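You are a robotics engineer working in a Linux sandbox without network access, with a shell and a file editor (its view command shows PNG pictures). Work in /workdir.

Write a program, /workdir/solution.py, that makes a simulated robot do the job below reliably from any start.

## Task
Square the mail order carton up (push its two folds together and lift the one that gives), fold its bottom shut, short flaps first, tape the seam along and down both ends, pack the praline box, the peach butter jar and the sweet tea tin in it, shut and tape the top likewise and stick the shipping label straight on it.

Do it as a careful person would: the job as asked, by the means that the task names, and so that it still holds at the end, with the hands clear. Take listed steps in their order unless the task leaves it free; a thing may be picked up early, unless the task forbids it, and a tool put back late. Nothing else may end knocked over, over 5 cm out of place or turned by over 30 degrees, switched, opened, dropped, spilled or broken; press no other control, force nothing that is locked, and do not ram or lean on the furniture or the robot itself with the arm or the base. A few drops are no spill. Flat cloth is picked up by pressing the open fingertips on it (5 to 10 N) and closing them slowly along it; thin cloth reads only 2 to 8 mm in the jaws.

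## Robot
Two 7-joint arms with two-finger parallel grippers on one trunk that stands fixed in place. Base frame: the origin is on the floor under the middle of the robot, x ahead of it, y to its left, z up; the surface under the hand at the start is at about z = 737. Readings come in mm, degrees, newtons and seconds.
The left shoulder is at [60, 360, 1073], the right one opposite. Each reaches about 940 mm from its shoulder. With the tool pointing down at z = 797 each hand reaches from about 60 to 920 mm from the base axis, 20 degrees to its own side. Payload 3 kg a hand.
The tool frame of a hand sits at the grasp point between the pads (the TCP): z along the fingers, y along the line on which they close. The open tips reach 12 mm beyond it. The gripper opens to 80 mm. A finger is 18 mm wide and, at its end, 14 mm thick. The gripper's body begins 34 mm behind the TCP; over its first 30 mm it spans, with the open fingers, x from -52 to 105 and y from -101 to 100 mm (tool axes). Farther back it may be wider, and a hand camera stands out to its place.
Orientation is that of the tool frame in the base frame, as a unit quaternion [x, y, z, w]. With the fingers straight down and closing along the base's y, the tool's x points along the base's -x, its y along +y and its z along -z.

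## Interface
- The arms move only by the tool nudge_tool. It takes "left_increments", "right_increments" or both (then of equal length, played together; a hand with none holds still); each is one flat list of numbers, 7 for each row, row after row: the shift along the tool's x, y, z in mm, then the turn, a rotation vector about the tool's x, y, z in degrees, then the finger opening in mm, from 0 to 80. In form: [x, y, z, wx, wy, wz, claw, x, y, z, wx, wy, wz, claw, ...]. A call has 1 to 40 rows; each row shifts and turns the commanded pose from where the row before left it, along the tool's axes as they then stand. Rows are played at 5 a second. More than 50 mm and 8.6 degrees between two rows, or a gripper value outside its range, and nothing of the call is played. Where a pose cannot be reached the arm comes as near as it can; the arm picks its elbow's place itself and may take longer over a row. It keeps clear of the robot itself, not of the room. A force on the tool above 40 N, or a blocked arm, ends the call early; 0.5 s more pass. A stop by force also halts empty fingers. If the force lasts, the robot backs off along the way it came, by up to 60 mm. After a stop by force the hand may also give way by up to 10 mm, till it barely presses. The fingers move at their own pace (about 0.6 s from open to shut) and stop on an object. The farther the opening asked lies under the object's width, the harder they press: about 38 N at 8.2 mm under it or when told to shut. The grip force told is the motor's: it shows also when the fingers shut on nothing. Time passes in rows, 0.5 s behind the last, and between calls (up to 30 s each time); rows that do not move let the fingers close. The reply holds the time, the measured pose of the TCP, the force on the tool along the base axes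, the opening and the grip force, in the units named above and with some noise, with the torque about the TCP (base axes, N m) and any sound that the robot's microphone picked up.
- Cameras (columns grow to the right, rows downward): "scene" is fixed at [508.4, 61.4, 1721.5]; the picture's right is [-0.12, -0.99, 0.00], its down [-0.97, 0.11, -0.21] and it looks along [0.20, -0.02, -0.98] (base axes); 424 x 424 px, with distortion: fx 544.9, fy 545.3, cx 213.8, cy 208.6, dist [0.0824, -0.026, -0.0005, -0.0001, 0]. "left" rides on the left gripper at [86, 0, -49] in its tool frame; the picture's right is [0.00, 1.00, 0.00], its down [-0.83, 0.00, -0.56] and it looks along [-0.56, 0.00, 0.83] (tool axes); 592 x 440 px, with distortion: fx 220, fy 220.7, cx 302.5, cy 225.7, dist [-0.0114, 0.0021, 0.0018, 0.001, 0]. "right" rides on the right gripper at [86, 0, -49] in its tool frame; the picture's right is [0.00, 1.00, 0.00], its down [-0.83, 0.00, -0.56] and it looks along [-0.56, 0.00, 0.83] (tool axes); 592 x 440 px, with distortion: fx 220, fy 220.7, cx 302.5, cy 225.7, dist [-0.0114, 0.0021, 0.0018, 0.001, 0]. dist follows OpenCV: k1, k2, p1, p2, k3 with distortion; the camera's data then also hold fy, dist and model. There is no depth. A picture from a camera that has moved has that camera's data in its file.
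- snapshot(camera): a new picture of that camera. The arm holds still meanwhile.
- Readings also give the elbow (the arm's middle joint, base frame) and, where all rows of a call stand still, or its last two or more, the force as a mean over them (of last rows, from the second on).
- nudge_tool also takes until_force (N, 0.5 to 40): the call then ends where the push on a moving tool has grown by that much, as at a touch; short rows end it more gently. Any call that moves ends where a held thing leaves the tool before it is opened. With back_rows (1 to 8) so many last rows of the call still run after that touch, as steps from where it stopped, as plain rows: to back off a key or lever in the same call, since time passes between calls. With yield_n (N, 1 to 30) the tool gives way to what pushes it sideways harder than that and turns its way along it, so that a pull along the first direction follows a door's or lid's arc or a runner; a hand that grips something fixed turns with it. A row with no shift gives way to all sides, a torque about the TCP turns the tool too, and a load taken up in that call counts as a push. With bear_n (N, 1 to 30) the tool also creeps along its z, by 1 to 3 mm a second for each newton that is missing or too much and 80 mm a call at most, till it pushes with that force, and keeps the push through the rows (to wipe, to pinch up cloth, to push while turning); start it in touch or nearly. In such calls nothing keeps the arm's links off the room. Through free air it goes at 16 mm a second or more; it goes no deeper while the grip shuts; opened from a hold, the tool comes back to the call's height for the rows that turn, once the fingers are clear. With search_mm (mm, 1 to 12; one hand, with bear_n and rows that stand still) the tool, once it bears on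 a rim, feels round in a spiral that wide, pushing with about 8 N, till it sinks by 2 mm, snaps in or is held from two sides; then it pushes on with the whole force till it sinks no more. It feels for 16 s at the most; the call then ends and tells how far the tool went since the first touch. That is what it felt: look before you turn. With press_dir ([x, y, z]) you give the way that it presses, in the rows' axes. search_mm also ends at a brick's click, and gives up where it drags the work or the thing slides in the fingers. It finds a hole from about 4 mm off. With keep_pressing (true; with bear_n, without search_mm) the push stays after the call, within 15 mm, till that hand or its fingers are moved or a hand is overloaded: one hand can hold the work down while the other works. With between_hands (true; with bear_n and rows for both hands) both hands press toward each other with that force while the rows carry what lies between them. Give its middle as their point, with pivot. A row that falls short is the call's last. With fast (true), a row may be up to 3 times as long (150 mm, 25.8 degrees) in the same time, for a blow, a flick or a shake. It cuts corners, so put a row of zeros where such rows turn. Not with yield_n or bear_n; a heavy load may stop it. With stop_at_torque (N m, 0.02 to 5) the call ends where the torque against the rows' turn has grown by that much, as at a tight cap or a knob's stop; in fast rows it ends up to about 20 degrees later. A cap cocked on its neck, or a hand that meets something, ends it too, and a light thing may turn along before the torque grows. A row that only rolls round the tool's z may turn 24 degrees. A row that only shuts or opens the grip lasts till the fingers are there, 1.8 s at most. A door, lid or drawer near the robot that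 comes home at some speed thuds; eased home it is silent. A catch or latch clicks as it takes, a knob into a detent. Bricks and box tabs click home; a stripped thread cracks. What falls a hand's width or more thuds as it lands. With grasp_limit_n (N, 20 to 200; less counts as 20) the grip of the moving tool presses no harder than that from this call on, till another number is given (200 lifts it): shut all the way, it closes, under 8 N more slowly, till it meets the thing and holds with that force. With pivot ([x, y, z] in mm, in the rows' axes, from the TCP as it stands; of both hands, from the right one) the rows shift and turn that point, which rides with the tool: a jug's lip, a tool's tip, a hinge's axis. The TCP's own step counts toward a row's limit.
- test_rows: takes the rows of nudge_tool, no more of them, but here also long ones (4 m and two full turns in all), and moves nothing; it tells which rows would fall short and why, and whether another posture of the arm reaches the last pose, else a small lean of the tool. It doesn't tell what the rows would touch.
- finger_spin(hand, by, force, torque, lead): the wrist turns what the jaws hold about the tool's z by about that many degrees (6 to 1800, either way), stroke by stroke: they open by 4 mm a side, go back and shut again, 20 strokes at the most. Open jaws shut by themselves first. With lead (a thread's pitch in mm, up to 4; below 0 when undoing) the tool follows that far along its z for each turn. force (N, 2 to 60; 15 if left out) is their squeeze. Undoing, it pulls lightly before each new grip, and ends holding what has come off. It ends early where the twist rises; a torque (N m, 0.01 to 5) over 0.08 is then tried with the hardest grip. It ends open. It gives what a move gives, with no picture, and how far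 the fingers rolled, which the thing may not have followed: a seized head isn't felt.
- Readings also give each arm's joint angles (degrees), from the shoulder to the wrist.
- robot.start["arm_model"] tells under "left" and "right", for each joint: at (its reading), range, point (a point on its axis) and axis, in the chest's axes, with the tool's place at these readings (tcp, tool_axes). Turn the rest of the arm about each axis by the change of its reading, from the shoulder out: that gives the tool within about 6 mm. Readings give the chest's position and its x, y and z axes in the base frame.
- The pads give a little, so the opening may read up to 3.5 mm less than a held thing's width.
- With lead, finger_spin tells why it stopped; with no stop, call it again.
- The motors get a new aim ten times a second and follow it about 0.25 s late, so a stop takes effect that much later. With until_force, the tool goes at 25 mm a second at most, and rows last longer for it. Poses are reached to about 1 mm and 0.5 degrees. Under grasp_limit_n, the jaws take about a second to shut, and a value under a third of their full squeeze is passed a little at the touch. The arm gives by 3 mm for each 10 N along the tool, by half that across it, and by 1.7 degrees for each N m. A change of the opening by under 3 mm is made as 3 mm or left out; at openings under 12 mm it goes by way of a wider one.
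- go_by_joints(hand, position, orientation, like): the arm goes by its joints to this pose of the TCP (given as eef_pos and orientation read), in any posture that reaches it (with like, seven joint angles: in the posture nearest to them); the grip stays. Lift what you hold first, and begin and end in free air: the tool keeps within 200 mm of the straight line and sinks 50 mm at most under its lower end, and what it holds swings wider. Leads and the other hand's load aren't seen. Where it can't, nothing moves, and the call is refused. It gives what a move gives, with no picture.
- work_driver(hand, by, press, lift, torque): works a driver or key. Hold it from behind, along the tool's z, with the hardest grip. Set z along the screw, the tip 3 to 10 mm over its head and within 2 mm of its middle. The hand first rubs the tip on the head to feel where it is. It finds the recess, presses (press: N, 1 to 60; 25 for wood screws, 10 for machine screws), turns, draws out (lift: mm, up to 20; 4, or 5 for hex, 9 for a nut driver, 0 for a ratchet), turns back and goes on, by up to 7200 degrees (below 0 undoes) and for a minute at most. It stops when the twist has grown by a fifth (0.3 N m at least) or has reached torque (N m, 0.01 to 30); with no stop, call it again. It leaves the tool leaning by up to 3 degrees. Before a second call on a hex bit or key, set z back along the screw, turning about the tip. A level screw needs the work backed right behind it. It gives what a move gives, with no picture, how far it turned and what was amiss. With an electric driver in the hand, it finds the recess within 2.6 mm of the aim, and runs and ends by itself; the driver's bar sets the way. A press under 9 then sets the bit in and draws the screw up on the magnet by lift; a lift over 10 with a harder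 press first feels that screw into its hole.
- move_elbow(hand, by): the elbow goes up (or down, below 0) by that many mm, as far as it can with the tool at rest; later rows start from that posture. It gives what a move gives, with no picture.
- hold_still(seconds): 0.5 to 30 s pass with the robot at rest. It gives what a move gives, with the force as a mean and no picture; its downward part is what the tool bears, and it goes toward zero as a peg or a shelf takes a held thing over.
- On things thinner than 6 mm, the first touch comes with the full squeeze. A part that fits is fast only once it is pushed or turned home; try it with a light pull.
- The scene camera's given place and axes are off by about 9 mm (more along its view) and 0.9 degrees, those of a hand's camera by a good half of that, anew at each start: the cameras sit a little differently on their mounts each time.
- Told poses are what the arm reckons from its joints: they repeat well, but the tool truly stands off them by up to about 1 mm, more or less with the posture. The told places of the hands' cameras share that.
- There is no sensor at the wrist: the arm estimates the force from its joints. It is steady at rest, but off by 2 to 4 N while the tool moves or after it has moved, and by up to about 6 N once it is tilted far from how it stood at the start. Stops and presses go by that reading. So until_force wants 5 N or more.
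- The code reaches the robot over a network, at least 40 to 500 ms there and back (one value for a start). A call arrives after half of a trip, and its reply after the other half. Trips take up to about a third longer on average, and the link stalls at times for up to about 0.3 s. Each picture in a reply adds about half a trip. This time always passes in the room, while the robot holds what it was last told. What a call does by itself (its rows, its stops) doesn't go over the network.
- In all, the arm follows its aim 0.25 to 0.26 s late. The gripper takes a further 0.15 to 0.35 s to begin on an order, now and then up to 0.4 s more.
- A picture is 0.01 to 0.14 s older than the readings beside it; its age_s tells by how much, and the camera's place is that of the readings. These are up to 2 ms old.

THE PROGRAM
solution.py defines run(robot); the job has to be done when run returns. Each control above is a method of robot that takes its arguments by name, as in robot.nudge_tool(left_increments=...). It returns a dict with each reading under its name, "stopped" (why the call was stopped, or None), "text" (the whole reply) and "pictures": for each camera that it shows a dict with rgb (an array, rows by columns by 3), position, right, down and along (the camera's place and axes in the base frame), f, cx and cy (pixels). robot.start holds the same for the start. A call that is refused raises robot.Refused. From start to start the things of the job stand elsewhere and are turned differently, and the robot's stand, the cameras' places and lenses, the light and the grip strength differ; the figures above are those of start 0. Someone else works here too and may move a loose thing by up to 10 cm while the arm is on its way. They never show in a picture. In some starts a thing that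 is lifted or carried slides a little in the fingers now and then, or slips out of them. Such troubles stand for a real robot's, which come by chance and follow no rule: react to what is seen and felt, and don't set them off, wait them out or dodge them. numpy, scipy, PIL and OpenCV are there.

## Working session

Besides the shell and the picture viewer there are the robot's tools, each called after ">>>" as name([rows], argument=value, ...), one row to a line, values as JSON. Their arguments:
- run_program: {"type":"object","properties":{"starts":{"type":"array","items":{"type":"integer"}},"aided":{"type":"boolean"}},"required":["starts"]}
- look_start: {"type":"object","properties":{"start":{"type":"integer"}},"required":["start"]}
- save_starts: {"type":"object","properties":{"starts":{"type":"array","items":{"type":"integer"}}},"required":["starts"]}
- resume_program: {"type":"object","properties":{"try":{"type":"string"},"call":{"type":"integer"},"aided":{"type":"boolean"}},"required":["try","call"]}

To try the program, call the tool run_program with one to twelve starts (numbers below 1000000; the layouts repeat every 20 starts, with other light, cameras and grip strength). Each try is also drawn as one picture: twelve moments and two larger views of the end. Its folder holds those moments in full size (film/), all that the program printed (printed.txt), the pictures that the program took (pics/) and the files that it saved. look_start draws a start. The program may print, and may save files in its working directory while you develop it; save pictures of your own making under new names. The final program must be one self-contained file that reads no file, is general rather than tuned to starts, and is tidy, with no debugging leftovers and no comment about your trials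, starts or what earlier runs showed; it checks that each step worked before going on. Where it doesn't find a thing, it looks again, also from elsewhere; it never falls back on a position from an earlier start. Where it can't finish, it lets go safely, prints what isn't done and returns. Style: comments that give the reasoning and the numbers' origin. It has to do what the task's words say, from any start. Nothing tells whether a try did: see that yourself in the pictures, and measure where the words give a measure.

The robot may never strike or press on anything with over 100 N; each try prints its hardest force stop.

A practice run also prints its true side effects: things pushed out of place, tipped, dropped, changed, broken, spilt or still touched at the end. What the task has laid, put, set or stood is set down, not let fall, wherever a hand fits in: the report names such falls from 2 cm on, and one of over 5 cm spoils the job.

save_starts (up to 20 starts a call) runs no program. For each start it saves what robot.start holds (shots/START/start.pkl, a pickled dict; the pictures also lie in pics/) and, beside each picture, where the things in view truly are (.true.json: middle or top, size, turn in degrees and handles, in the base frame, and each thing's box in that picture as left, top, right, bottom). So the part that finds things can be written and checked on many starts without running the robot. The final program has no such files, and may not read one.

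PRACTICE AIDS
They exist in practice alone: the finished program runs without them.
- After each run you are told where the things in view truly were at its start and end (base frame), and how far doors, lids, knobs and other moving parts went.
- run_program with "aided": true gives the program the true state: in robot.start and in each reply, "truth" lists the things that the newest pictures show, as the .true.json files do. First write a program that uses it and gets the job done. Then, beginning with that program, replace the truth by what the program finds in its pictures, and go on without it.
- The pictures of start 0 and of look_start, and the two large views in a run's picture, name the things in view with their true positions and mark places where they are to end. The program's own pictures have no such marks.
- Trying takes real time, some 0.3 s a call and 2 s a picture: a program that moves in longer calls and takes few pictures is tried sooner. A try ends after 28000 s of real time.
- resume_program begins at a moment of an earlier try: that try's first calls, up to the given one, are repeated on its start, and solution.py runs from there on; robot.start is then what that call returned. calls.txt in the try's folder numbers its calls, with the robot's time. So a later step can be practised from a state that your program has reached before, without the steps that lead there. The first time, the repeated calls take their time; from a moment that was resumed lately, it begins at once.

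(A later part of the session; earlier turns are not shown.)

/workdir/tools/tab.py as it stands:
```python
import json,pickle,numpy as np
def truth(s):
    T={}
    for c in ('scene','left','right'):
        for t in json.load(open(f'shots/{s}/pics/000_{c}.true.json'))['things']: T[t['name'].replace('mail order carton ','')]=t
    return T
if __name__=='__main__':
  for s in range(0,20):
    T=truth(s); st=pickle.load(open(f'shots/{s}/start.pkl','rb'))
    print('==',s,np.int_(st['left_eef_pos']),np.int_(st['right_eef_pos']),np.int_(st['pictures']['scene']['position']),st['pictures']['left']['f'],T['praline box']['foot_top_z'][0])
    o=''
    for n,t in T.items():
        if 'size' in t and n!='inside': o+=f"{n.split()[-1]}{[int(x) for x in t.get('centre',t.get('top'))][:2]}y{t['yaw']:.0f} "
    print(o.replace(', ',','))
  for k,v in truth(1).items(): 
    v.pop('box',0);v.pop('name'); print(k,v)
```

```bash
cd /workdir && sed -n 370,700p prog/40_job.py
```

```text
        box, other = self.box, -hand

        def pinching(angle, x=-94):
            return Pose(box.flap(other, x).point(angle, 38), axes(box.ex, box.flap(other).along(angle)))

        def on_short_flaps(y, height):
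            return tip_at(box(0, hand * y, box.hinge + height), leaning(box.shifted(0, 0, -hand * 5), hand, 19, camera=-1), 80, -1)

        def on_long_flap(which, angle):
            overlap = np.interp(angle, [20, 60, 90], [5, 3, 4])
            return tip_at(box.flap(which).point(angle, FLAP, SKIN * sin(angle)) - overlap * UP, axes(-UP, -box.ex))

        # One hand holds both short flaps down until the other has rolled a long flap over them.
        start = box.angles[other]
        self.move({other: [Pose(box(-180, other * 200, box.hinge + 80), axes(0.7 * box.ex - UP + 0.5 * other * box.ey, UP), 36),
                           pinching(start, -150)],
                   hand: on_short_flaps(-10, 130)})
        self.move({other: pinching(start), hand: on_short_flaps(-10, 60)}, 12)
        if not 1.5 < self.arms.grip(other, 0, grasp_limit_n=30) < 6:
            raise Trouble("the long bottom flap is not in the fingers")
        self.move({hand: on_short_flaps(-10, -3)}, 5)
        self.move({other: [pinching(a) for a in steps(start, 42, 5)]})
        self.move({hand: [on_short_flaps(-5, 15), on_short_flaps(5, 55), on_short_flaps(5, 90).opened(0)]}, 8)
        self.move({other: [pinching(46), pinching(50)]})
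        self.move({hand: [on_long_flap(other, 49).raised(45), on_long_flap(other, 49).raised(10)]})
        self.move({hand: on_long_flap(other, 49)}, 3)
        self.arms.grip(other, 12)
        self.move({other: pinching(50, -150)}, 10)
        self.move({other: pinching(0, -190)})
        for which, start in ((other, 49), (hand, box.angles[hand])):
            if which == hand:
                self.move({hand: on_long_flap(which, start).raised(25)}, 20)
                self.move({hand: on_long_flap(which, start)}, 4)
            self.move({hand: [on_long_flap(which, a) for a in steps(start, 90, 4)]})
            self.arms.wait(3)
            self.move({hand: [on_long_flap(which, a) for a in (80, 70, 60, 50)] + [on_long_flap(which, 48).raised(45)]}, 12)
        self.move({other: Pose(box(-180, other * 200, box.hinge + 110), axes(0.7 * box.ex - UP + 0.5 * other * box.ey, UP), 80),
                   hand: self.arms.aim[hand].raised(60)})
        self.check_folded()

    def check_folded(self):
        angles = self.see_box((80, 80, 46, 46)).angles
        if min(angles[LEFT], angles[RIGHT]) < 28 or min(angles[NEAR], angles[FAR]) < 55:
            raise Trouble("the flaps do not lie in their order")

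    def spread_top(self):
        """Bend the long flaps and the near one outward, to let the palm down to the rim."""
        box = self.box

        def long_flaps(angles, lift=0):
            paths = {}
            for hand in BOTH:
                R = leaning(box, hand, 15)
                paths[hand] = [tip_at(box.flap(hand).from_inside(a, R[:, 2], -2 * FINGER_HALF * R[:, 0]), R, 30, 1).raised(lift) for a in angles]
            return paths

        start = 10 + max(0, box.angles[LEFT], box.angles[RIGHT])
        self.move(long_flaps([start], 60))
        self.move(long_flaps([start]), 20)
        self.move(long_flaps(steps(start, -120, 7)))
        self.arms.wait(3)
        self.move(long_flaps((-90, -70, -50)), 10)
        self.move(long_flaps([-50], 90))
        box = self.see_box((0, 0, -66, -66))

        def near_flap(angle):
            point = box.flap(NEAR, -30).from_inside(angle, -UP, 28 * box.ex) + 14 * box.ex
            return tip_at(point, leaning(box, RIGHT, 15), 0, 1)

        start = box.angles[NEAR] + 12
        self.move({LEFT: [self.on_rim(25).raised(110), self.on_rim(25).raised(18)], RIGHT: [near_flap(start).raised(70), near_flap(start)]}, 25)
        self.press(LEFT, self.on_rim(25), 11)
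        self.move({RIGHT: [near_flap(a) for a in steps(start, -105, 6)]})
        self.arms.wait(3)
        self.move({RIGHT: [near_flap(a) for a in (-85, -63, -42)] + [near_flap(-42).raised(90)]})
        self.move({LEFT: self.on_rim(25).raised(130)})
        angles = self.see_box((-55, 0, -66, -66)).angles
        if max(angles[NEAR], angles[LEFT], angles[RIGHT]) > -35:
            raise Trouble("the top flaps do not stay spread")

    def on_rim(self, x):
        """The left hand on the left wall's rim, to pin the carton while a flap is pushed."""
        return tip_at(self.box(x, 75, self.box.top), leaning(self.box, LEFT, 13), 80, 1)

    def press(self, hand, touching, depth):
        self.move({hand: touching.raised(-depth)}, 3)

    def fold_top(self):
        box = self.see_box()

        def near_flap(angle):
            return box.flap(NEAR, -25).from_outside(angle, leaning(box, RIGHT, 15, np.interp(angle, [0, 90], [20, 0])))

        start = box.angles[NEAR]
        outside = near_flap(start).moved(-35 * box.ex)
        self.move({LEFT: [self.on_rim(42).raised(110), self.on_rim(42).raised(18)], RIGHT: [outside.raised(120), outside]}, 25)
        self.press(LEFT, self.on_rim(42), 10)
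        self.move({RIGHT: [near_flap(a) for a in steps(start, 70, 6)]})
        self.move({LEFT: [self.on_rim(42).raised(60), self.on_rim(42).moved(130 * UP + 80 * box.ey)]})
        self.move({RIGHT: [near_flap(a) for a in (80, 90, 100, 108)]})
        self.arms.wait(3)
        self.move({RIGHT: [near_flap(a) for a in (90, 70, 50, 35)] + [near_flap(35).raised(80)]})
        self.see_box((42, 0, -60, -60))
        hand = self.nearer_hand()
        self.crease_short_flap(hand, FAR, hand * 15, leaning(self.box, hand, 12))
        box = self.see_box((42, 50, -60, -60))

        def long_flap(hand, angle):
            return box.flap(hand, -hand * 55).from_outside(angle, leaning(box, hand, 35))

        on_short_flaps = tip_at(box(-5, -25, box.hinge), leaning(box, RIGHT, 25), 80, 1)
        self.move({RIGHT: [on_short_flaps.raised(130), on_short_flaps.raised(75)], LEFT: self.parked(LEFT)})
        self.move({RIGHT: on_short_flaps.raised(-6)}, 8)
        for hand in BOTH:
            if hand == RIGHT:
                self.move({RIGHT: on_short_flaps.raised(70)}, 20)
            start = box.angles[hand] - 20
            outside = long_flap(hand, start).moved(hand * 35 * box.ey)
            self.move({hand: [outside.raised(80), outside, long_flap(hand, start)]}, 25)
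            self.move({hand: [long_flap(hand, a) for a in steps(start, 92, 6)] + [long_flap(hand, 90).raised(-6)]})
        self.arms.wait(3)
        self.move({hand: [long_flap(hand, a) for a in (75, 60, 45, 30)] + [long_flap(hand, 30).raised(80)] for hand in BOTH})
        self.check_folded()

    # ---------------------------------------------------------------------------------
    # Taping
    # ---------------------------------------------------------------------------------

    def astride_seam(self):
        """The left hand with a finger on each long flap, pitched back to leave room for the gun."""
        box = self.box
        return tip_at(box(-72, 0, box.top), axes(-UP * cos(50) + box.ex * sin(50), UP), 52, -1)

    def hold_shut(self):
        box, holding = self.box, self.astride_seam()
        self.move({LEFT: [Pose(box(-60, 30, box.top + 140), axes(-UP + 0.4 * box.ex - 0.2 * box.ey, box.ey), 52), holding.raised(75)]})
        self.move({LEFT: holding.raised(5)}, 6)
        self.press(LEFT, holding, 8)
        self.see_box((90, 90, 90, 90), [RIGHT])

    def tape(self):
        self.hold_shut()
        box, holding = self.box, self.arms.aim[LEFT]
        for _ in range(4):
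            self.take(self.gun, lambda: (RIGHT, GUN_GRIP), 22, 200)
            home = self.gun.place.pose(GUN_GRIP).opened(0)
            try:
                self.move({RIGHT: home.raised(30), LEFT: holding}, 5)
                self.move({RIGHT: home.raised(box.top + 150)}, 20)
                self.lay_tape()
                self.move({RIGHT: [home.raised(box.top + 100), home.raised(20)]}, 40, 6)
                break
            except Slipped:
                self.move({RIGHT: home.raised(300).opened(44), LEFT: holding})
                self.seek(self.gun)
        self.move({RIGHT: home}, 3, until_force=10)
        self.arms.grip(RIGHT, 44)
        self.move({RIGHT: [home.raised(60).opened(44), self.over(home).opened(80)]})
        angles = self.see_box((90, 90, 90, 90)).angles
        if min(angles[LEFT], angles[RIGHT]) < 80:
            raise Trouble("the tape does not hold the flaps")

    def lay_tape(self):
        box, end = self.box, HALF_LENGTH + SKIN
        roller = (ROLLER - GUN_GRIP.p) @ GUN_GRIP.R

        def gun(x, z, dip):
            nose = box.ex * cos(dip) - UP * sin(dip)
            R = np.column_stack([nose, np.cross(-box.ey, nose), -box.ey]) @ GUN_GRIP.R
            return Pose(box(x, 0, box.top + z) - R @ roller, R)

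        self.move({RIGHT: [gun(end + 20, 60, 60).moved(-150 * box.ey), gun(end - 10, 30, 86)]}, 40, 6)
        self.arms.settle([])
        self.gun_views = [self.arms.picture(hand) for hand in BOTH]
        self.move({RIGHT: [gun(end + 26, 26, 86), gun(end + 24, -50, 86)]}, 10)
        for gap in range(14, -4, -2):
            self.move({RIGHT: gun(end + gap, -50, 86)}, 3)
            if "rip" in self.arms.heard:
                break
        far = end + gap
        self.move({RIGHT: [gun(far - d, z, dip) for z, d, dip in ((-48, 2.5, 86), (-40, 4, 85), (-5, 8, 81))]}, 3)
        self.move({RIGHT: [gun(far + 6, -2, 86), gun(far + 8, 6, 88), gun(end + 8, 14, 90), gun(end - 6, 14, 94), gun(end - 6, 9, 94)]}, 3)
        self.move({RIGHT: gun(17, 8, 94)}, 5)
        beside = tip_at(box(-20, 58, box.top), leaning(box, LEFT, 35), 80, 1)
        held = self.arms.aim[LEFT]
        self.move({LEFT: [held.raised(40), held.moved(70 * UP + 120 * box.ey),
                          Pose(box(-70, 130, box.top + 70), axes(-UP + 0.4 * box.ex - 0.5 * box.ey, box.ey), 80),
                          beside.raised(40), beside.raised(8)]}, 25)
        self.press(LEFT, beside, 9)
        self.move({RIGHT: gun(-98, 8, 94)}, 5)
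        self.move({RIGHT: [gun(-end - 16 * sin(a), 16 * cos(a), 94 - 0.95 * a) for a in steps(0, 90, 15)] + [gun(-end - 18, -15, 6)]}, 10, 4)
        for gap in range(16, 2, -2):
            self.move({RIGHT: gun(-end - gap, -15, 6)}, 3)
            if "rip" in self.arms.heard:
                break
        near = -end - gap
        self.move({RIGHT: [gun(near + 1, -25, 6), gun(near + 1, -45, 6)]}, 4)
        self.move({RIGHT: gun(near - 5, -45, 6)}, 3)
        for dip in (30, 38, 45, 50, 55, 60, 65):
            self.move({RIGHT: gun(near - 3 - max(0, 26 * cos(116 - dip) - 12), -45, dip)}, 40, 2)
            if "snap" in self.arms.heard:
                break
        self.move({RIGHT: gun(-end - 50, -50, dip)}, 4)
        self.move({RIGHT: [gun(-end - 50, 60, dip), gun(-end, 80, dip).moved(-250 * box.ey)], LEFT: beside.raised(120)})

    # ---------------------------------------------------------------------------------
    # Turning the carton over, packing, labelling
    # ---------------------------------------------------------------------------------

    def turn_over(self):
        """Between the fingertips of both hands, in two quarter turns with a rest on its end wall."""
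        box = self.box

        def holding(*poses):
            paths = {hand: [] for hand in BOTH}
            for (x, gap, z, angle), hand in itertools.product(poses, BOTH):
                R = turn(box.ex, hand * 13 * abs(cos(angle))) @ turn(box.ey, angle) @ axes(-hand * box.ey, -UP)
                paths[hand].append(tip_at(box(x, hand * (74.4 + gap), z), R, 50))
            return paths

        self.move({hand: Pose(box(-55, hand * 130, 240), leaning(box, hand, 45), 50) for hand in BOTH})
        self.move(holding((-55, 25, 190, 0), (-55, 12, 152, 0)))
        self.move(holding((-55, -5, 152, 0)), 3)
        self.move(holding(*[(a - 55, -5, 190 + min(a, 45), a) for a in steps(0, 90, 15)], (35, -5, 170, 90)), 20)
        self.move(holding((35, -5, 159, 90)), 3)
        self.move(holding((35, 6, 159, 90), (-33, 6, 159, 90)), 10)
        self.move(holding((-33, -5, 159, 90)), 3)
        self.move(holding((-33, -5, 190, 90), *[(0.95 * a - 118.5, -5, 200, a) for a in steps(105, 180, 15)], (54, -5, 102, 180)), 20)
        self.move(holding((54, -5, 90, 180)), 3)
        self.move(holding((54, 10, 90, 180)), 5)
        self.move({hand: [Pose(box(0, hand * 130, 150), axes(-UP - 3 * hand * box.ey, UP), 30),
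                          Pose(box(0, hand * 150, 260), axes(-UP - 0.7 * hand * box.ey, -box.ex))] for hand in BOTH})
        self.box = Carton(box, UPRIGHT)
        self.see_box()

    def packing_pose(self, good, hand):
        box = self.box
        if good is self.praline:
            return Pose(box(36, 0, 72), axes(-UP, -box.ex))
        side = LEFT if good is self.tin else RIGHT
        height = 4 * SKIN + (good.size[2] - 4) * cos(13) + 26 * sin(13)
        return Pose(box(-43, side * 33, height), axes(-UP * cos(13) - box.ex * sin(13), hand * box.ey))

    def pack_good(self, good):
        def choose():
            for hand, grasp in self.good_grasps(good, good.place, True):
                pose = good.place.pose(grasp)
                if self.arms.reaches(hand, [self.over(pose), pose]):
                    return hand, grasp
            raise Trouble(f"the {good.name} is out of reach")

        hand, grasp = self.take(good, choose, 47, 20)
        start, end = good.place.pose(grasp).opened(0), self.packing_pose(good, hand)
        self.move({hand: [start.raised(40), start.raised(200), start.raised(200)._replace(R=leaning(self.box, hand, 0)), end.raised(170)],
                   -hand: self.parked(-hand)}, 25)
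        self.move({hand: end.raised(30)}, 15)
        self.move({hand: end.raised(1)}, 4)
        self.arms.grip(hand, 62)
        self.move({hand: end.raised(40)}, 8)
        self.move({hand: end.raised(170)})
        self.see_box()

    def pack(self):
        for good in self.goods:
            self.pack_good(good)
            self.on_table.remove(good)

    def stick_label(self):
        grasp = Pose(np.array([-46.0, 0.0, 84.0]), axes(heading(0) * cos(35) - UP * sin(35), heading(90)), 40)
        for _ in range(4):
            before = self.label.place
            views = self.arms.look({LEFT: [self.parked(LEFT), viewpoint(LEFT, before(-20, 0, 75), 150, 50, 230)]})
            if not self.spot_thing(self.label, views, before.origin):
                self.seek(self.label)
            elif np.linalg.norm(self.label.place.origin - before.origin) < 8:
                break
        place = self.label.place
        pinch = place.pose(grasp)
        self.move({LEFT: [pinch.moved(80 * UP - 40 * place.ex), pinch.moved(-40 * place.ex)]})
        self.move({LEFT: pinch}, 5)
        self.arms.grip(LEFT, 0)
        peeled = pinch.moved(66 * UP - 88 * place.ex).opened(0)
        self.move({LEFT: peeled}, 4)
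        box = self.box
        R = axes(box.ex * cos(50) - UP * sin(50), box.ey)

        def laying(angle):
            return Pose(box(52 - 78 * cos(angle) - 28 * cos(50), -33, box.top + 78 * sin(angle) + 28 * sin(50)), R)

        self.move({LEFT: [peeled.raised(90), laying(59).raised(27)], RIGHT: self.parked(RIGHT).moved(-80 * box.ey)}, 20)
        self.label_views = self.arms.look({RIGHT: viewpoint(RIGHT, box(20, -33, box.top + 50), 80, 60, 270)}) + [self.arms.picture(LEFT)]
        self.move({LEFT: laying(59)}, 5)
        self.move({LEFT: [laying(a) for a in steps(59, 1, 5)]})
        self.arms.grip(LEFT, 14)
        self.move({LEFT: laying(1).backed(25)}, 3)

        def pressing(x):
            return tip_at(box(x, -33, box.top - 4), leaning(box, LEFT, 0))

        self.move({LEFT: pressing(0).raised(60), RIGHT: self.parked(RIGHT).moved(-80 * box.ey)})
        self.move({LEFT: pressing(39).raised(20)})
        self.move({LEFT: [pressing(x).raised(h) for x in (39, 13, -13, -39) for h in (16, 4, 0, 0, 0, 16)]}, 9)
        self.move({LEFT: pressing(0).raised(100)})
        self.see_box()

    def turn_over_(self):
        pass


STEPS = (("find the things", "survey"),
         ("make room for the carton", "make_room"),
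         ("open the carton", "open_carton"),
         ("square it up", "square_carton"),
         ("stand it up", "stand_carton_up"),
         ("fold its bottom shut", "fold_bottom"),
         ("tape the bottom", "tape"),
         ("turn it over", "turn_over"),
         ("spread the top flaps", "spread_top"),
         ("pack the goods", "pack"),
         ("fold the top shut", "fold_top"),
         ("tape the top", "tape"),
         ("stick the label on", "stick_label"))
```

```bash
cd /workdir && cat prog/dev.py tools/build.py tools/mock2.py tools/dv.py tools/sheet.py
```

```text
# ---------------------------------------------------------------- development only
import pickle, traceback, base64, zlib, time
LOG=open('log.txt','w')
def log(*a):
    print(*[np.round(x,1).tolist() if isinstance(x,(np.ndarray,float)) else x for x in a],file=LOG,flush=True)
class Spy:
    def __init__(s,robot,n):
        s.r=robot; s.start=robot.start; s.Refused=robot.Refused; s.n=n; s.truth={}; s.hist=[]; s.job=None; s.npic=0; s.take(robot.start)
    def take(s,r):
        s.now={t['name'].replace('mail order carton ','').replace('mail order ',''):t for t in r.get('truth',[])}; s.truth.update(s.now)
    def state(s):
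        T=s.now; g=lambda k:('%.0f'%T[k]['now'] if k in T else '?')
        if not T: return ''
        o='w%s'%g('left wall')
        for e in('bottom','top'): o+=' %s[%s]'%(e[0],' '.join(g(f'{w} {e} flap') for w in('left','right','front','back')))
        if 'inside' in T: o+=' in%s y%.0f'%(np.int_(T['inside']['top']).tolist(),T['inside']['yaw'])
        return o
    def __getattr__(s,name):
        def f(**k):
            r=getattr(s.r,name)(**k); s.n+=1; s.take(r)
            st=[x for x in traceback.extract_stack()[:-1] if hasattr(Job,x.name)]
            where=f'{st[-1].name}:{st[-1].lineno}' if st else ''
            if name=='snapshot': s.npic+=1
            elif name=='test_rows':
                if any('fall short' in x for x in r): log(f'#{s.n}',where,r['text'][:200])
            else:
                o=f"#{s.n} {where} {name[:2]} t{r['time_s']:.0f} "
                for h in BOTH:
                    n=NAME[h]; o+=f"{n[0]}{np.int_(np.round(np.array(r[n+'_eef_pos'])-s.job.arms.aim[h].p)).tolist()}F{np.int_(np.round(r[n+'_contact_force'])).tolist()}w{r[n+'_grip_width']:.0f} "
                ex={k[:28]:str(v)[:110] for k,v in r.items() if not(k.startswith(('left_','right_','chest','stopped in')) or 'joints allow' in k or k in('stops so far','text','time_s','truth','pictures','arm_model')) and v}
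                log((o+s.state()).replace(', ',','),ex or '')
            s.hist.append((s.n,where,name,{k:v for k,v in r.items() if k!='pictures'}))
            return r
        return f
def run(robot):
    first,n0,state=pickle.loads(zlib.decompress(base64.b64decode(RESUME))) if RESUME else (0,0,None)
    spy=Spy(robot,n0); job=spy.job=Job(spy); shots=[]; fits=[]; stages={}
    def pk(p): return None if p is None else (type(p).__name__,{k:v for k,v in vars(p).items()})
    def unpk(d):
        if d is None: return None
        p=object.__new__(globals()[d[0]]); vars(p).update(d[1]); return p
    things=('praline','jar','tin','gun','label'); places=('flat','edge','spot','tube','box')
    if state:
        job.table_z=state['z']; job.arms.mounts=state['mounts']
        for k in places: setattr(job,k,unpk(state[k]))
        for k in things: getattr(job,k).place=unpk(state[k])
        job.on_table=[getattr(job,k) for k in state['on']]
    pic=Arms.picture
    def picture(s,hand):
        v=pic(s,hand); v.index=len(shots)
        if not MOCK: shots.append(dict(hand=hand,tool=tuple(v.tool),mount=s.mounts[hand],call=spy.n,truth=spy.now,pic=dict(position=v.told_position,right=v.told_axes[:,0],down=v.told_axes[:,1],along=v.told_axes[:,2],f=v.focal[0],fy=v.focal[1],cx=v.middle[0],cy=v.middle[1],dist=v.dist)))
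        return v
    Arms.picture=picture
    def truth_of(views):
        T={}
        for v in views: T.update(shots[v.index]['truth'])
        return T
    def wrapfit(cls,name):
        old=getattr(cls,name)
        def f(s,views,*a,**k):
            t=time.time(); p,sup=old(s,views,*a,**k); T=truth_of(views); o=''
            if cls is Carton:
                o=f"c{p.corner:.0f} {[round(x) for x in p.angles.values()]}"
                if 'inside' in T:
                    e=p.local(np.array(T['inside']['top']))[:2]; o+=f" err{np.round(e,1).tolist()} {wrap(T['inside']['yaw']-p.yaw,180):.1f}"
                    spy.now=T; o+=' '+spy.state()
                    if CHEAT and (np.linalg.norm(e)>4 or sup<.25):
                        p=Carton(Place([*T['inside']['top'][:2],p.origin[2]],wrap(T['inside']['yaw'],180)),s.hinge,s.angles.values()); o+=f' CHEAT s{sup:.2f}'; sup=1
            elif cls is Tube:
                o=f"a{p.angle:.1f}"
                if 'carton' in T: o+=f" err{np.round(p.local(np.array(T['carton']['centre']))[:2],1).tolist()} {wrap(T['carton']['yaw']+90-p.yaw):.1f} wall {T.get('left wall',T.get('right wall',{})).get('now')}"
            nm=cls.__name__ if cls is not Shape else next((k for k in things if getattr(job,k).shape is s),'shape')
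            if nm in things:
                t_=next((v for k_,v in T.items() if getattr(job,nm).name in k_),None)
                if t_: o=f"err{np.round(p.local(np.array(t_['centre']))[:2],1).tolist()} {wrap(t_['yaw']-p.yaw,90):.1f} tilt{t_['tilt']}"
            log('  FIT',nm,[v.index for v in views],p.origin,float(p.yaw),f's{sup:.2f}',o,f'{time.time()-t:.1f}s')
            fits.append(dict(kind=nm,views=[v.index for v in views],guess=pk(s) if cls is not Shape else None,args=(a,k),got=pk(p),sup=sup,stage=stage))
            return p,sup
        setattr(cls,name,f)
    if MOCK: MOCK(globals(),job)
    else: wrapfit(Carton,'fitted'); wrapfit(Tube,'fitted'); wrapfit(Shape,'find')
    try:
        for stage in range(first,min(LAST+1,len(STEPS))):
            stages[stage]=(stage,spy.n,dict(z=job.table_z,mounts=job.arms.mounts,on=[k for k in things if getattr(job,k) in job.on_table],**{k:pk(getattr(job,k)) for k in places},**{k:pk(getattr(job,k).place) for k in things}))
            log('== STAGE',stage,STEPS[stage][1],'call',spy.n)
            getattr(job,STEPS[stage][1])()
        log('== DONE')
    except Exception as e:
        log('== FAILED',repr(e)[:200],[f'{x.name}:{x.lineno}' for x in traceback.extract_tb(e.__traceback__)][1:])
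        if not MOCK:
            for h in BOTH: job.arms.picture(h)
    pickle.dump(dict(hist=spy.hist,shots=shots,fits=fits,stages=stages,mounts=job.arms.mounts),open('dev.pkl','wb'))
"""build.py [final] [last=N] [cheat=1] [resume=RUN:STAGE]"""
import sys,glob,pickle,zlib,base64
A=dict(a.split('=') if '=' in a else (a,1) for a in sys.argv[1:])
src=''.join(open(f).read() for f in sorted(glob.glob('/workdir/prog/[0-9]*.py')))
if 'final' not in A:
    R=None
    if 'resume' in A:
        run,st=A['resume'].split(':'); s=pickle.load(open(f'/workdir/runs/{run}/dev.pkl','rb'))['stages'][int(st)]; print('resume',run,'call',s[1]); R=base64.b64encode(zlib.compress(pickle.dumps(s))).decode()
    src+=open('/workdir/prog/dev.py').read()+f"MOCK=None; LAST={A.get('last',99)}; CHEAT={A.get('cheat',0)}; RESUME={R!r}\n"
    if 'extra' in A: src+=open(A['extra']).read()
open('/workdir/solution.py','w').write(src)
"""kinematic dry run of solution.py (dev build) with ideal perception: reach and collisions"""
import sys,os,pickle,glob,numpy as np,types
sys.path.insert(0,'/workdir/tools'); os.chdir('/workdir')
from mock import Mock,ARM,Rot
from tab import truth
EDGE={0:(557.8,-22,-4.1),1:(544.7,-145,-3.5),2:(575.4,230,-3.4),3:(577.4,-55,3.2),4:(524.7,-52,4.9),5:(529.8,-97,1),6:(519.7,-54,-5.4),7:(537.2,-27,6.9),8:(532.2,46,-3.7),9:(507.3,16,1.2)}
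GUN={1:(739,-444,6),2:(851,-313,-7),4:(744,-413,9),6:(774,-472,-3),15:(800,-380,5)}
if os.path.exists('tmp/edges.pkl'): e,g=pickle.load(open('tmp/edges.pkl','rb')); EDGE.update(e); GUN.update(g)
def one(n):
    os.chdir('/workdir'); st=pickle.load(open(f'shots/{n}/start.pkl','rb')); T=truth(n); out=[]; seen=set()
    src=open('solution.py').read(); os.makedirs(f'tmp/m{n}',exist_ok=True); os.chdir(f'tmp/m{n}'); G={}; exec(compile(src,'/workdir/solution.py','exec'),G)
    import traceback
    def where(): return next((f'{x.name}:{x.lineno}' for x in traceback.extract_stack()[::-1] if hasattr(G['Job'],x.name)),'')
    def note(k,v):
        if k not in seen: seen.add(k); out.append(f'{k} {v}')
    J=[]
    class M(Mock):
        def nudge_tool(s,**k):
            rows={h:np.reshape(k.get(h+'_increments',[]),(-1,7)) for h in ARM}; job=J[0]
            for h in ARM:
                for i,r in enumerate(rows[h]):
                    assert np.linalg.norm(r[:3])<=50 and np.linalg.norm(r[3:6])<=8.6
                    p,R=s.cmd[h]; p=p+R@r[:3]; R=R@Rot.from_rotvec(np.radians(r[3:6])).as_matrix(); s.cmd[h]=(p,R); s.w[h]=r[6]
                    s.q[h],e,a=ARM[h].ik(s.q[h],p,R)
                    if e>2 or a>1: note(f'SHORT {where()} {h}',f'{e:.0f}mm {a:.0f}d q{np.int_(np.degrees(s.q[h])).tolist()}')
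                    if job.gun.place is not None and p[2]<job.table_z+190:
                        P=p+G['HAND_BODY']@R.T
                        if P[:,2].min()<job.table_z+80:
                            for t in job.on_table:
                                g=min(x.gap(P) for x in t.solids())
                                if g<1: note(f'HIT {where()} {h} {t.name}',f'{g:.0f}')
                            L=job.edge.local(P)
                            if ((L[:,0]>-2)&(L[:,2]<2)).any(): note(f'TABLE {where()} {h}','')
            s.t+=max(map(len,rows.values()))*.2+.7
            return s.reply()
        def test_rows(s,**k):
            (key,rows),=k.items(); h=key.split('_')[0]; p,R=s.cmd[h]; q=s.q[h]
            for r in np.reshape(rows,(-1,7)):
                for f in np.linspace(0,1,8)[1:]: q,e,a=ARM[h].ik(q,p+R@r[:3]*f,R@Rot.from_rotvec(np.radians(r[3:6])*f).as_matrix())
                p=p+R@r[:3]; R=R@Rot.from_rotvec(np.radians(r[3:6])).as_matrix()
                if e>2 or a>1: return {h+' hand would fall short':1,'text':'short'}
            return {}
    def hook(G,job):
        J.append(job); Place=G['Place']; z=T['praline box']['foot_top_z'][0]
        P=lambda k,d=0:Place([*T[k]['centre'][:2],z],T[k]['yaw']+d)
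        if n==0: T['mail order carton']=dict(centre=[734,2],yaw=-108)
        c=P('mail order carton',90); e=EDGE.get(n,(c.origin[0]-155,c.origin[1],0))
        known={job.praline.shape:P('praline box'),job.tin.shape:P('sweet tea tin'),job.jar.shape:P('peach butter jar'),job.label.shape:P('shipping label',90),G['FLAT_CARTON']:c.shifted(0,-70),G['TABLE_EDGE']:Place([e[0],e[1],z],e[2]),
               job.gun.shape:P('red tape gun') if 'red tape gun' in T else Place([*GUN[n][:2],z],GUN[n][2])}
        def find(s,*a,**k):
            for t in job.on_table:
                if t.shape is s and t.place is not None: return t.place,1
            return known[s],1
        G['Shape'].find=find; G['calibrate']=lambda *a:job.arms.mounts
        G['Carton'].fitted=G['Tube'].fitted=lambda s,*a:(s,1)
        G['Tube'].fitted=lambda s,*a:(G['Tube'](s,89) if s.angle>80 else s,1)
        class V:
            def tint(s,c): return None
            def sample(s,m,p): return 1.0*(p[:,1]<c.origin[1]+430)*(p[:,1]>c.origin[1]-650)
        G['Arms'].picture=lambda s,h:V()
        grip=G['Arms'].grip
        def g(s,h,w,**k):
            grip(s,h,w,**k); f=sys._getframe(1)
            if w==0 and f.f_code.co_name=='take': return f.f_locals['width']
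            return w or 3.5
        G['Arms'].grip=g
        sa=G['Job'].set_aside
        def f(s,good,*a):
            p=good.place; sa(s,good,*a); out.append(f'aside {good.name[-3:]} {np.int_(good.place.origin-p.origin)[:2].tolist()} {good.place.yaw-p.yaw:.0f}')
        G['Job'].set_aside=f
        if os.path.exists('/workdir/tools/mockextra.py'): exec(open('/workdir/tools/mockextra.py').read(),dict(G=G,job=job,np=np))
    G['MOCK']=hook; m=M(st); G['run'](m); job=J[0]
    end=[l for l in open('log.txt') if l.startswith('==')][-1].strip()
    return f"L{n} spot {np.int_(job.spot.origin[:2]).tolist() if job.spot else ''} t{m.t:.0f} {end} | "+'; '.join(out).replace(', ',',')
if __name__=='__main__':
    from multiprocessing import Pool
    for o in Pool(2).imap(one,[int(a) for a in sys.argv[1:]] or range(20)): print(o,flush=True)
"""offline access to the program's vision"""
import glob,pickle,time,sys,os,json
from PIL import Image
for f in ('10_geometry','30_vision','35_things'):
    exec(compile(open(f'/workdir/prog/{f}.py').read(),f'/workdir/prog/{f}.py','exec'))
np.set_printoptions(precision=1,suppress=True,linewidth=200); cv2.setNumThreads(1)
def load49(run):
    S=pickle.load(open(run+'/shots.pkl','rb')); V=[]; T={}
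    Ct=np.array([[0,1,0],[-.8267,0,-.5627],[-.5627,0,.8267]]).T
    for (h,n,r,p),f in zip(S,sorted(glob.glob(run+'/pics/*.png'))[3:]):
        p=dict(p,rgb=np.array(Image.open(f).convert('RGB'))); R=np.column_stack([p[k] for k in('right','down','along')])@Ct.T
        V.append(View(p,1 if h=='left' else -1,Pose(p['position']-R@[86,0,-49],R,80),np.zeros(6))); T.update({t['name']:t for t in r['truth']})
    calibrate(V,738)
    return V,T
def draw(view,*models,s=2):
    im=cv2.resize(view.rgb,None,fx=s,fy=s,interpolation=cv2.INTER_CUBIC)
    for m in models:
        seen=view.sees(m[0],m[2])
        for uv,q in zip(view.pixels(m[0])[seen],view.support(m[0],m[1],True)[seen]): cv2.circle(im,tuple(np.int32(np.round((uv+.5)*s-.5))),1,(0,255,0) if q>.3 else (255,0,255),-1)
    return im[::-1,::-1]
def save(ims,cols,f='/workdir/tmp/a.png'):
    h=max(i.shape[0] for i in ims); w=max(i.shape[1] for i in ims); W=np.zeros((h*((len(ims)+cols-1)//cols),w*cols,3),np.uint8)
    for k,i in enumerate(ims): W[h*(k//cols):h*(k//cols)+i.shape[0],w*(k%cols):w*(k%cols)+i.shape[1]]=i
    Image.fromarray(W).save(f)
import sys,glob
from PIL import Image,ImageDraw
def sheet(files,out,cols=3,scale=1.0,rot=True,crop=None):
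    ims=[]
    for f in files:
        im=Image.open(f).convert('RGB')
        if rot and ('left' in f or 'right' in f): im=im.rotate(180)
        if crop: im=im.crop(crop)
        im=im.resize((int(im.width*scale),int(im.height*scale)),Image.LANCZOS)
        ImageDraw.Draw(im).text((3,3),f.split('/')[-1],fill=(0,255,255)); ims.append(im)
    w=max(i.width for i in ims);h=max(i.height for i in ims)
    W=Image.new('RGB',(w*min(cols,len(ims)),h*((len(ims)+cols-1)//cols)))
    for i,im in enumerate(ims): W.paste(im,(w*(i%cols),h*(i//cols)))
    W.save(out)
if __name__=='__main__':
    sheet(sys.argv[3:],'tmp/a.png',int(sys.argv[1]),float(sys.argv[2]))
```

```bash
cd /workdir && export OMP_NUM_THREADS=1 && python tools/build.py cheat=1 && time python tools/mock2.py 2>&1 | sed 's/HIT [a-z_]*:[0-9]* right tape gun -\?[0-9]*;\?//g'
```

```text
L0 spot [662, -24] t720 == DONE | aside tin [45,185] 0; aside jar [-9,-36] 0; aside box [0,2] 30; HIT open_carton:1057 left shipping label 1; HIT open_carton:1059 left shipping label -27; HIT open_carton:1060 left shipping label -37; HIT open_carton:1062 left shipping label -22; HIT open_carton:1064 left shipping label -30;      HIT turn_over:1387 left shipping label 1; HIT turn_over:1388 left shipping label 1; SHORT stick_label:1437 left 17mm 4d q[-19,35,27,131,0,-33,-109]; SHORT stick_label:1438 left 40mm 11d q[-22,50,32,125,7,-33,-124]; SHORT stick_label:1439 left 24mm 6d q[-14,51,24,117,0,-33,-113]; SHORT stick_label:1441 left 25mm 7d q[-15,51,24,118,0,-33,-113]; SHORT stick_label:1448 left 37mm 10d q[-23,32,28,141,-8,-33,-103]; SHORT stick_label:1450 left 33mm 9d q[48,52,-7,58,149,-33,-209]; SHORT stick_label:1451 left 24mm 6d q[50,54,-10,59,151,-33,-209]; SHORT stick_label:1458 left 18mm 5d q[51,51,-8,68,154,-33,-209]; SHORT stick_label:1459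 left 81mm 58d q[15,73,46,33,142,-33,-209]; SHORT stick_label:1460 left 70mm 54d q[5,78,68,47,103,-33,-198]; SHORT stick_label:1461 left 111mm 58d q[21,78,50,27,139,-33,-209]; SHORT see_box:869 left 127mm 60d q[20,74,49,27,143,-33,-209]
L1 spot [654, -71] t684 == DONE | aside jar [-20,-28] 0; aside box [-15,76] 0; HIT open_carton:1064 left sweet tea tin -1; HIT open_carton:1067 left sweet tea tin 0;     
L2 spot [666, -5] t708 == DONE | aside tin [-162,237] 0; aside jar [15,-108] 0; aside box [-41,-4] 0; HIT open_carton:1064 left praline box 0;     
L3 spot [679, -4] t25 == FAILED Trouble('there is no room for the praline box') ['make_room:975', 'f:69', 'set_aside:1017', 'take:934', 'choose:1015'] | aside jar [-15,-52] 0
L4 spot [627, -23] t720 == DONE | aside tin [52,176] 0; aside jar [-27,-71] 0; aside box [-18,-8] 30;         HIT turn_over:1388 left shipping label -0
L5 spot [633, -15] t708 == DONE | aside tin [-27,41] 0; aside jar [-101,-72] 0; aside box [-13,59] 0;     
L6 spot [622, -78] t691 == DONE | aside tin [-7,90] 0; aside jar [-33,-37] 0;      SHORT fold_top:1256 right 8mm 1d q[-140,-10,164,151,-43,-8,-17]
L7 spot [631, 69] t700 == DONE | aside tin [-11,-5] 0; aside jar [16,-175] 0; HIT open_carton:1064 left sweet tea tin 1;      SHORT stick_label:1437 left 27mm 7d q[36,35,-34,137,0,-33,-66]; SHORT stick_label:1438 left 50mm 14d q[38,50,-37,132,-5,-33,-52]; SHORT stick_label:1439 left 37mm 10d q[33,52,-35,124,-7,-33,-52]; SHORT stick_label:1441 left 37mm 10d q[28,49,-26,125,7,-33,-69]; SHORT stick_label:1448 left 44mm 12d q[44,32,-38,147,6,-33,-69]
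L8 spot [632, -35] t695 == DONE | aside tin [118,161] 0; aside jar [-30,-59] 0;     
L9 spot [614, -101] t688 == DONE | aside tin [-97,87] 0; aside jar [8,-119] 0;     
L10 spot [624, -62] t42 == FAILED Trouble('there is no room for the praline box') ['make_room:975', 'f:69', 'set_aside:1017', 'take:934', 'choose:1015'] | aside tin [6,70] 0; aside jar [-41,-3] 0
L11 spot [631, -18] t693 == DONE | aside tin [-47,21] 0; aside jar [-84,-113] 0; HIT open_carton:1064 left sweet tea tin -4; HIT open_carton:1067 left sweet tea tin -0;      SHORT fold_top:1256 right 8mm 2d q[30,33,-2,94,-164,-33,105]; SHORT fold_top:1258 right 64mm 17d q[24,48,1,74,-164,-33,105]; SHORT fold_top:1260 right 75mm 20d q[23,51,2,70,-164,-33,106]; SHORT see_box:869 right 80mm 21d q[31,28,-9,85,-164,-33,110]; SHORT crease_short_flap:1140 right 171mm 45d q[24,37,-11,59,-164,-33,115]; SHORT crease_short_flap:1141 right 94mm 42d q[23,66,-2,28,-164,-33,113]; SHORT crease_short_flap:1142 right 92mm 41d q[23,67,-2,28,-164,-33,113]; SHORT crease_short_flap:1144 right 95mm 34d q[24,62,-2,46,-161,-33,106]; SHORT crease_short_flap:1145 right 84mm 40d q[22,59,0,44,-163,-33,112]; SHORT fold_top:1270 right 153mm 40d q[20,34,-4,67,-164,-33,114]; SHORT fold_top:1271 right 110mm 29d q[13,53,12,56,-164,-33,104]; SHORT fold_top:1274 right 90mm 24d q[13,58,12,57,-164,-33,102]; SHORT fold_top:1277 right 110mm 29d q[9,53,14,57,-164,-33,102]; SHORT fold_top:1278 right 116mm 32d q[-3,71,22,43,-164,-33,86]; SHORT fold_top:1280 right 98mm 31d q[5,68,22,41,-163,-33,95]; SHORT take:936 right 160mm 42d q[24,31,-13,70,-164,-33,116]
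L12 spot [666, -50] t708 == DONE | aside tin [-36,169] 0; aside jar [-5,-20] 0; aside box [-14,-3] 0;      HIT turn_over:1387 left shipping label 1; HIT turn_over:1388 left shipping label -5
L13 spot [676, -7] t390 == FAILED Trouble('the praline box is out of reach') ['pack:1423', 'pack_good:1410', 'take:934', 'choose:1408'] | aside jar [7,-172] 0; aside box [54,164] 0;     
L14 spot [653, -52] t716 == DONE | aside tin [-4,51] 0; aside jar [139,-261] 0; aside box [9,107] 0;         
L15 spot [691, -16] t29 == FAILED Trouble('there is no room for the praline box') ['make_room:975', 'f:69', 'set_aside:1017', 'take:934', 'choose:1015'] | aside jar [-50,-238] 0
L16 spot [653, -76] t710 == DONE | aside tin [-102,151] 0; aside jar [-75,-49] 0; aside box [18,54] 0;    HIT open_carton:1067 left sweet tea tin -1;     
L17 spot [648, -128] t708 == DONE | aside tin [5,44] 0; aside jar [-29,-73] 0; aside box [-5,20] 0; HIT open_carton:1064 left sweet tea tin 1; HIT open_carton:1067 left sweet tea tin 1;      SHORT stick_label:1459 left 61mm 7d q[39,78,0,27,0,81,-50]; SHORT stick_label:1460 left 136mm 15d q[39,83,0,27,0,85,-50]
L18 spot [674, -56] t10 == FAILED Trouble('there is no room for the sweet tea tin') ['make_room:975', 'f:69', 'set_aside:1017', 'take:934', 'choose:1015'] | 
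L19 spot [644, -59] t695 == DONE | aside tin [48,61] 0; aside jar [-48,-60] 0;      SHORT stick_label:1441 left 2mm 1d q[54,47,-40,124,0,-33,-54]
real	0m34.977s
user	1m6.181s
sys	0m0.207s
```

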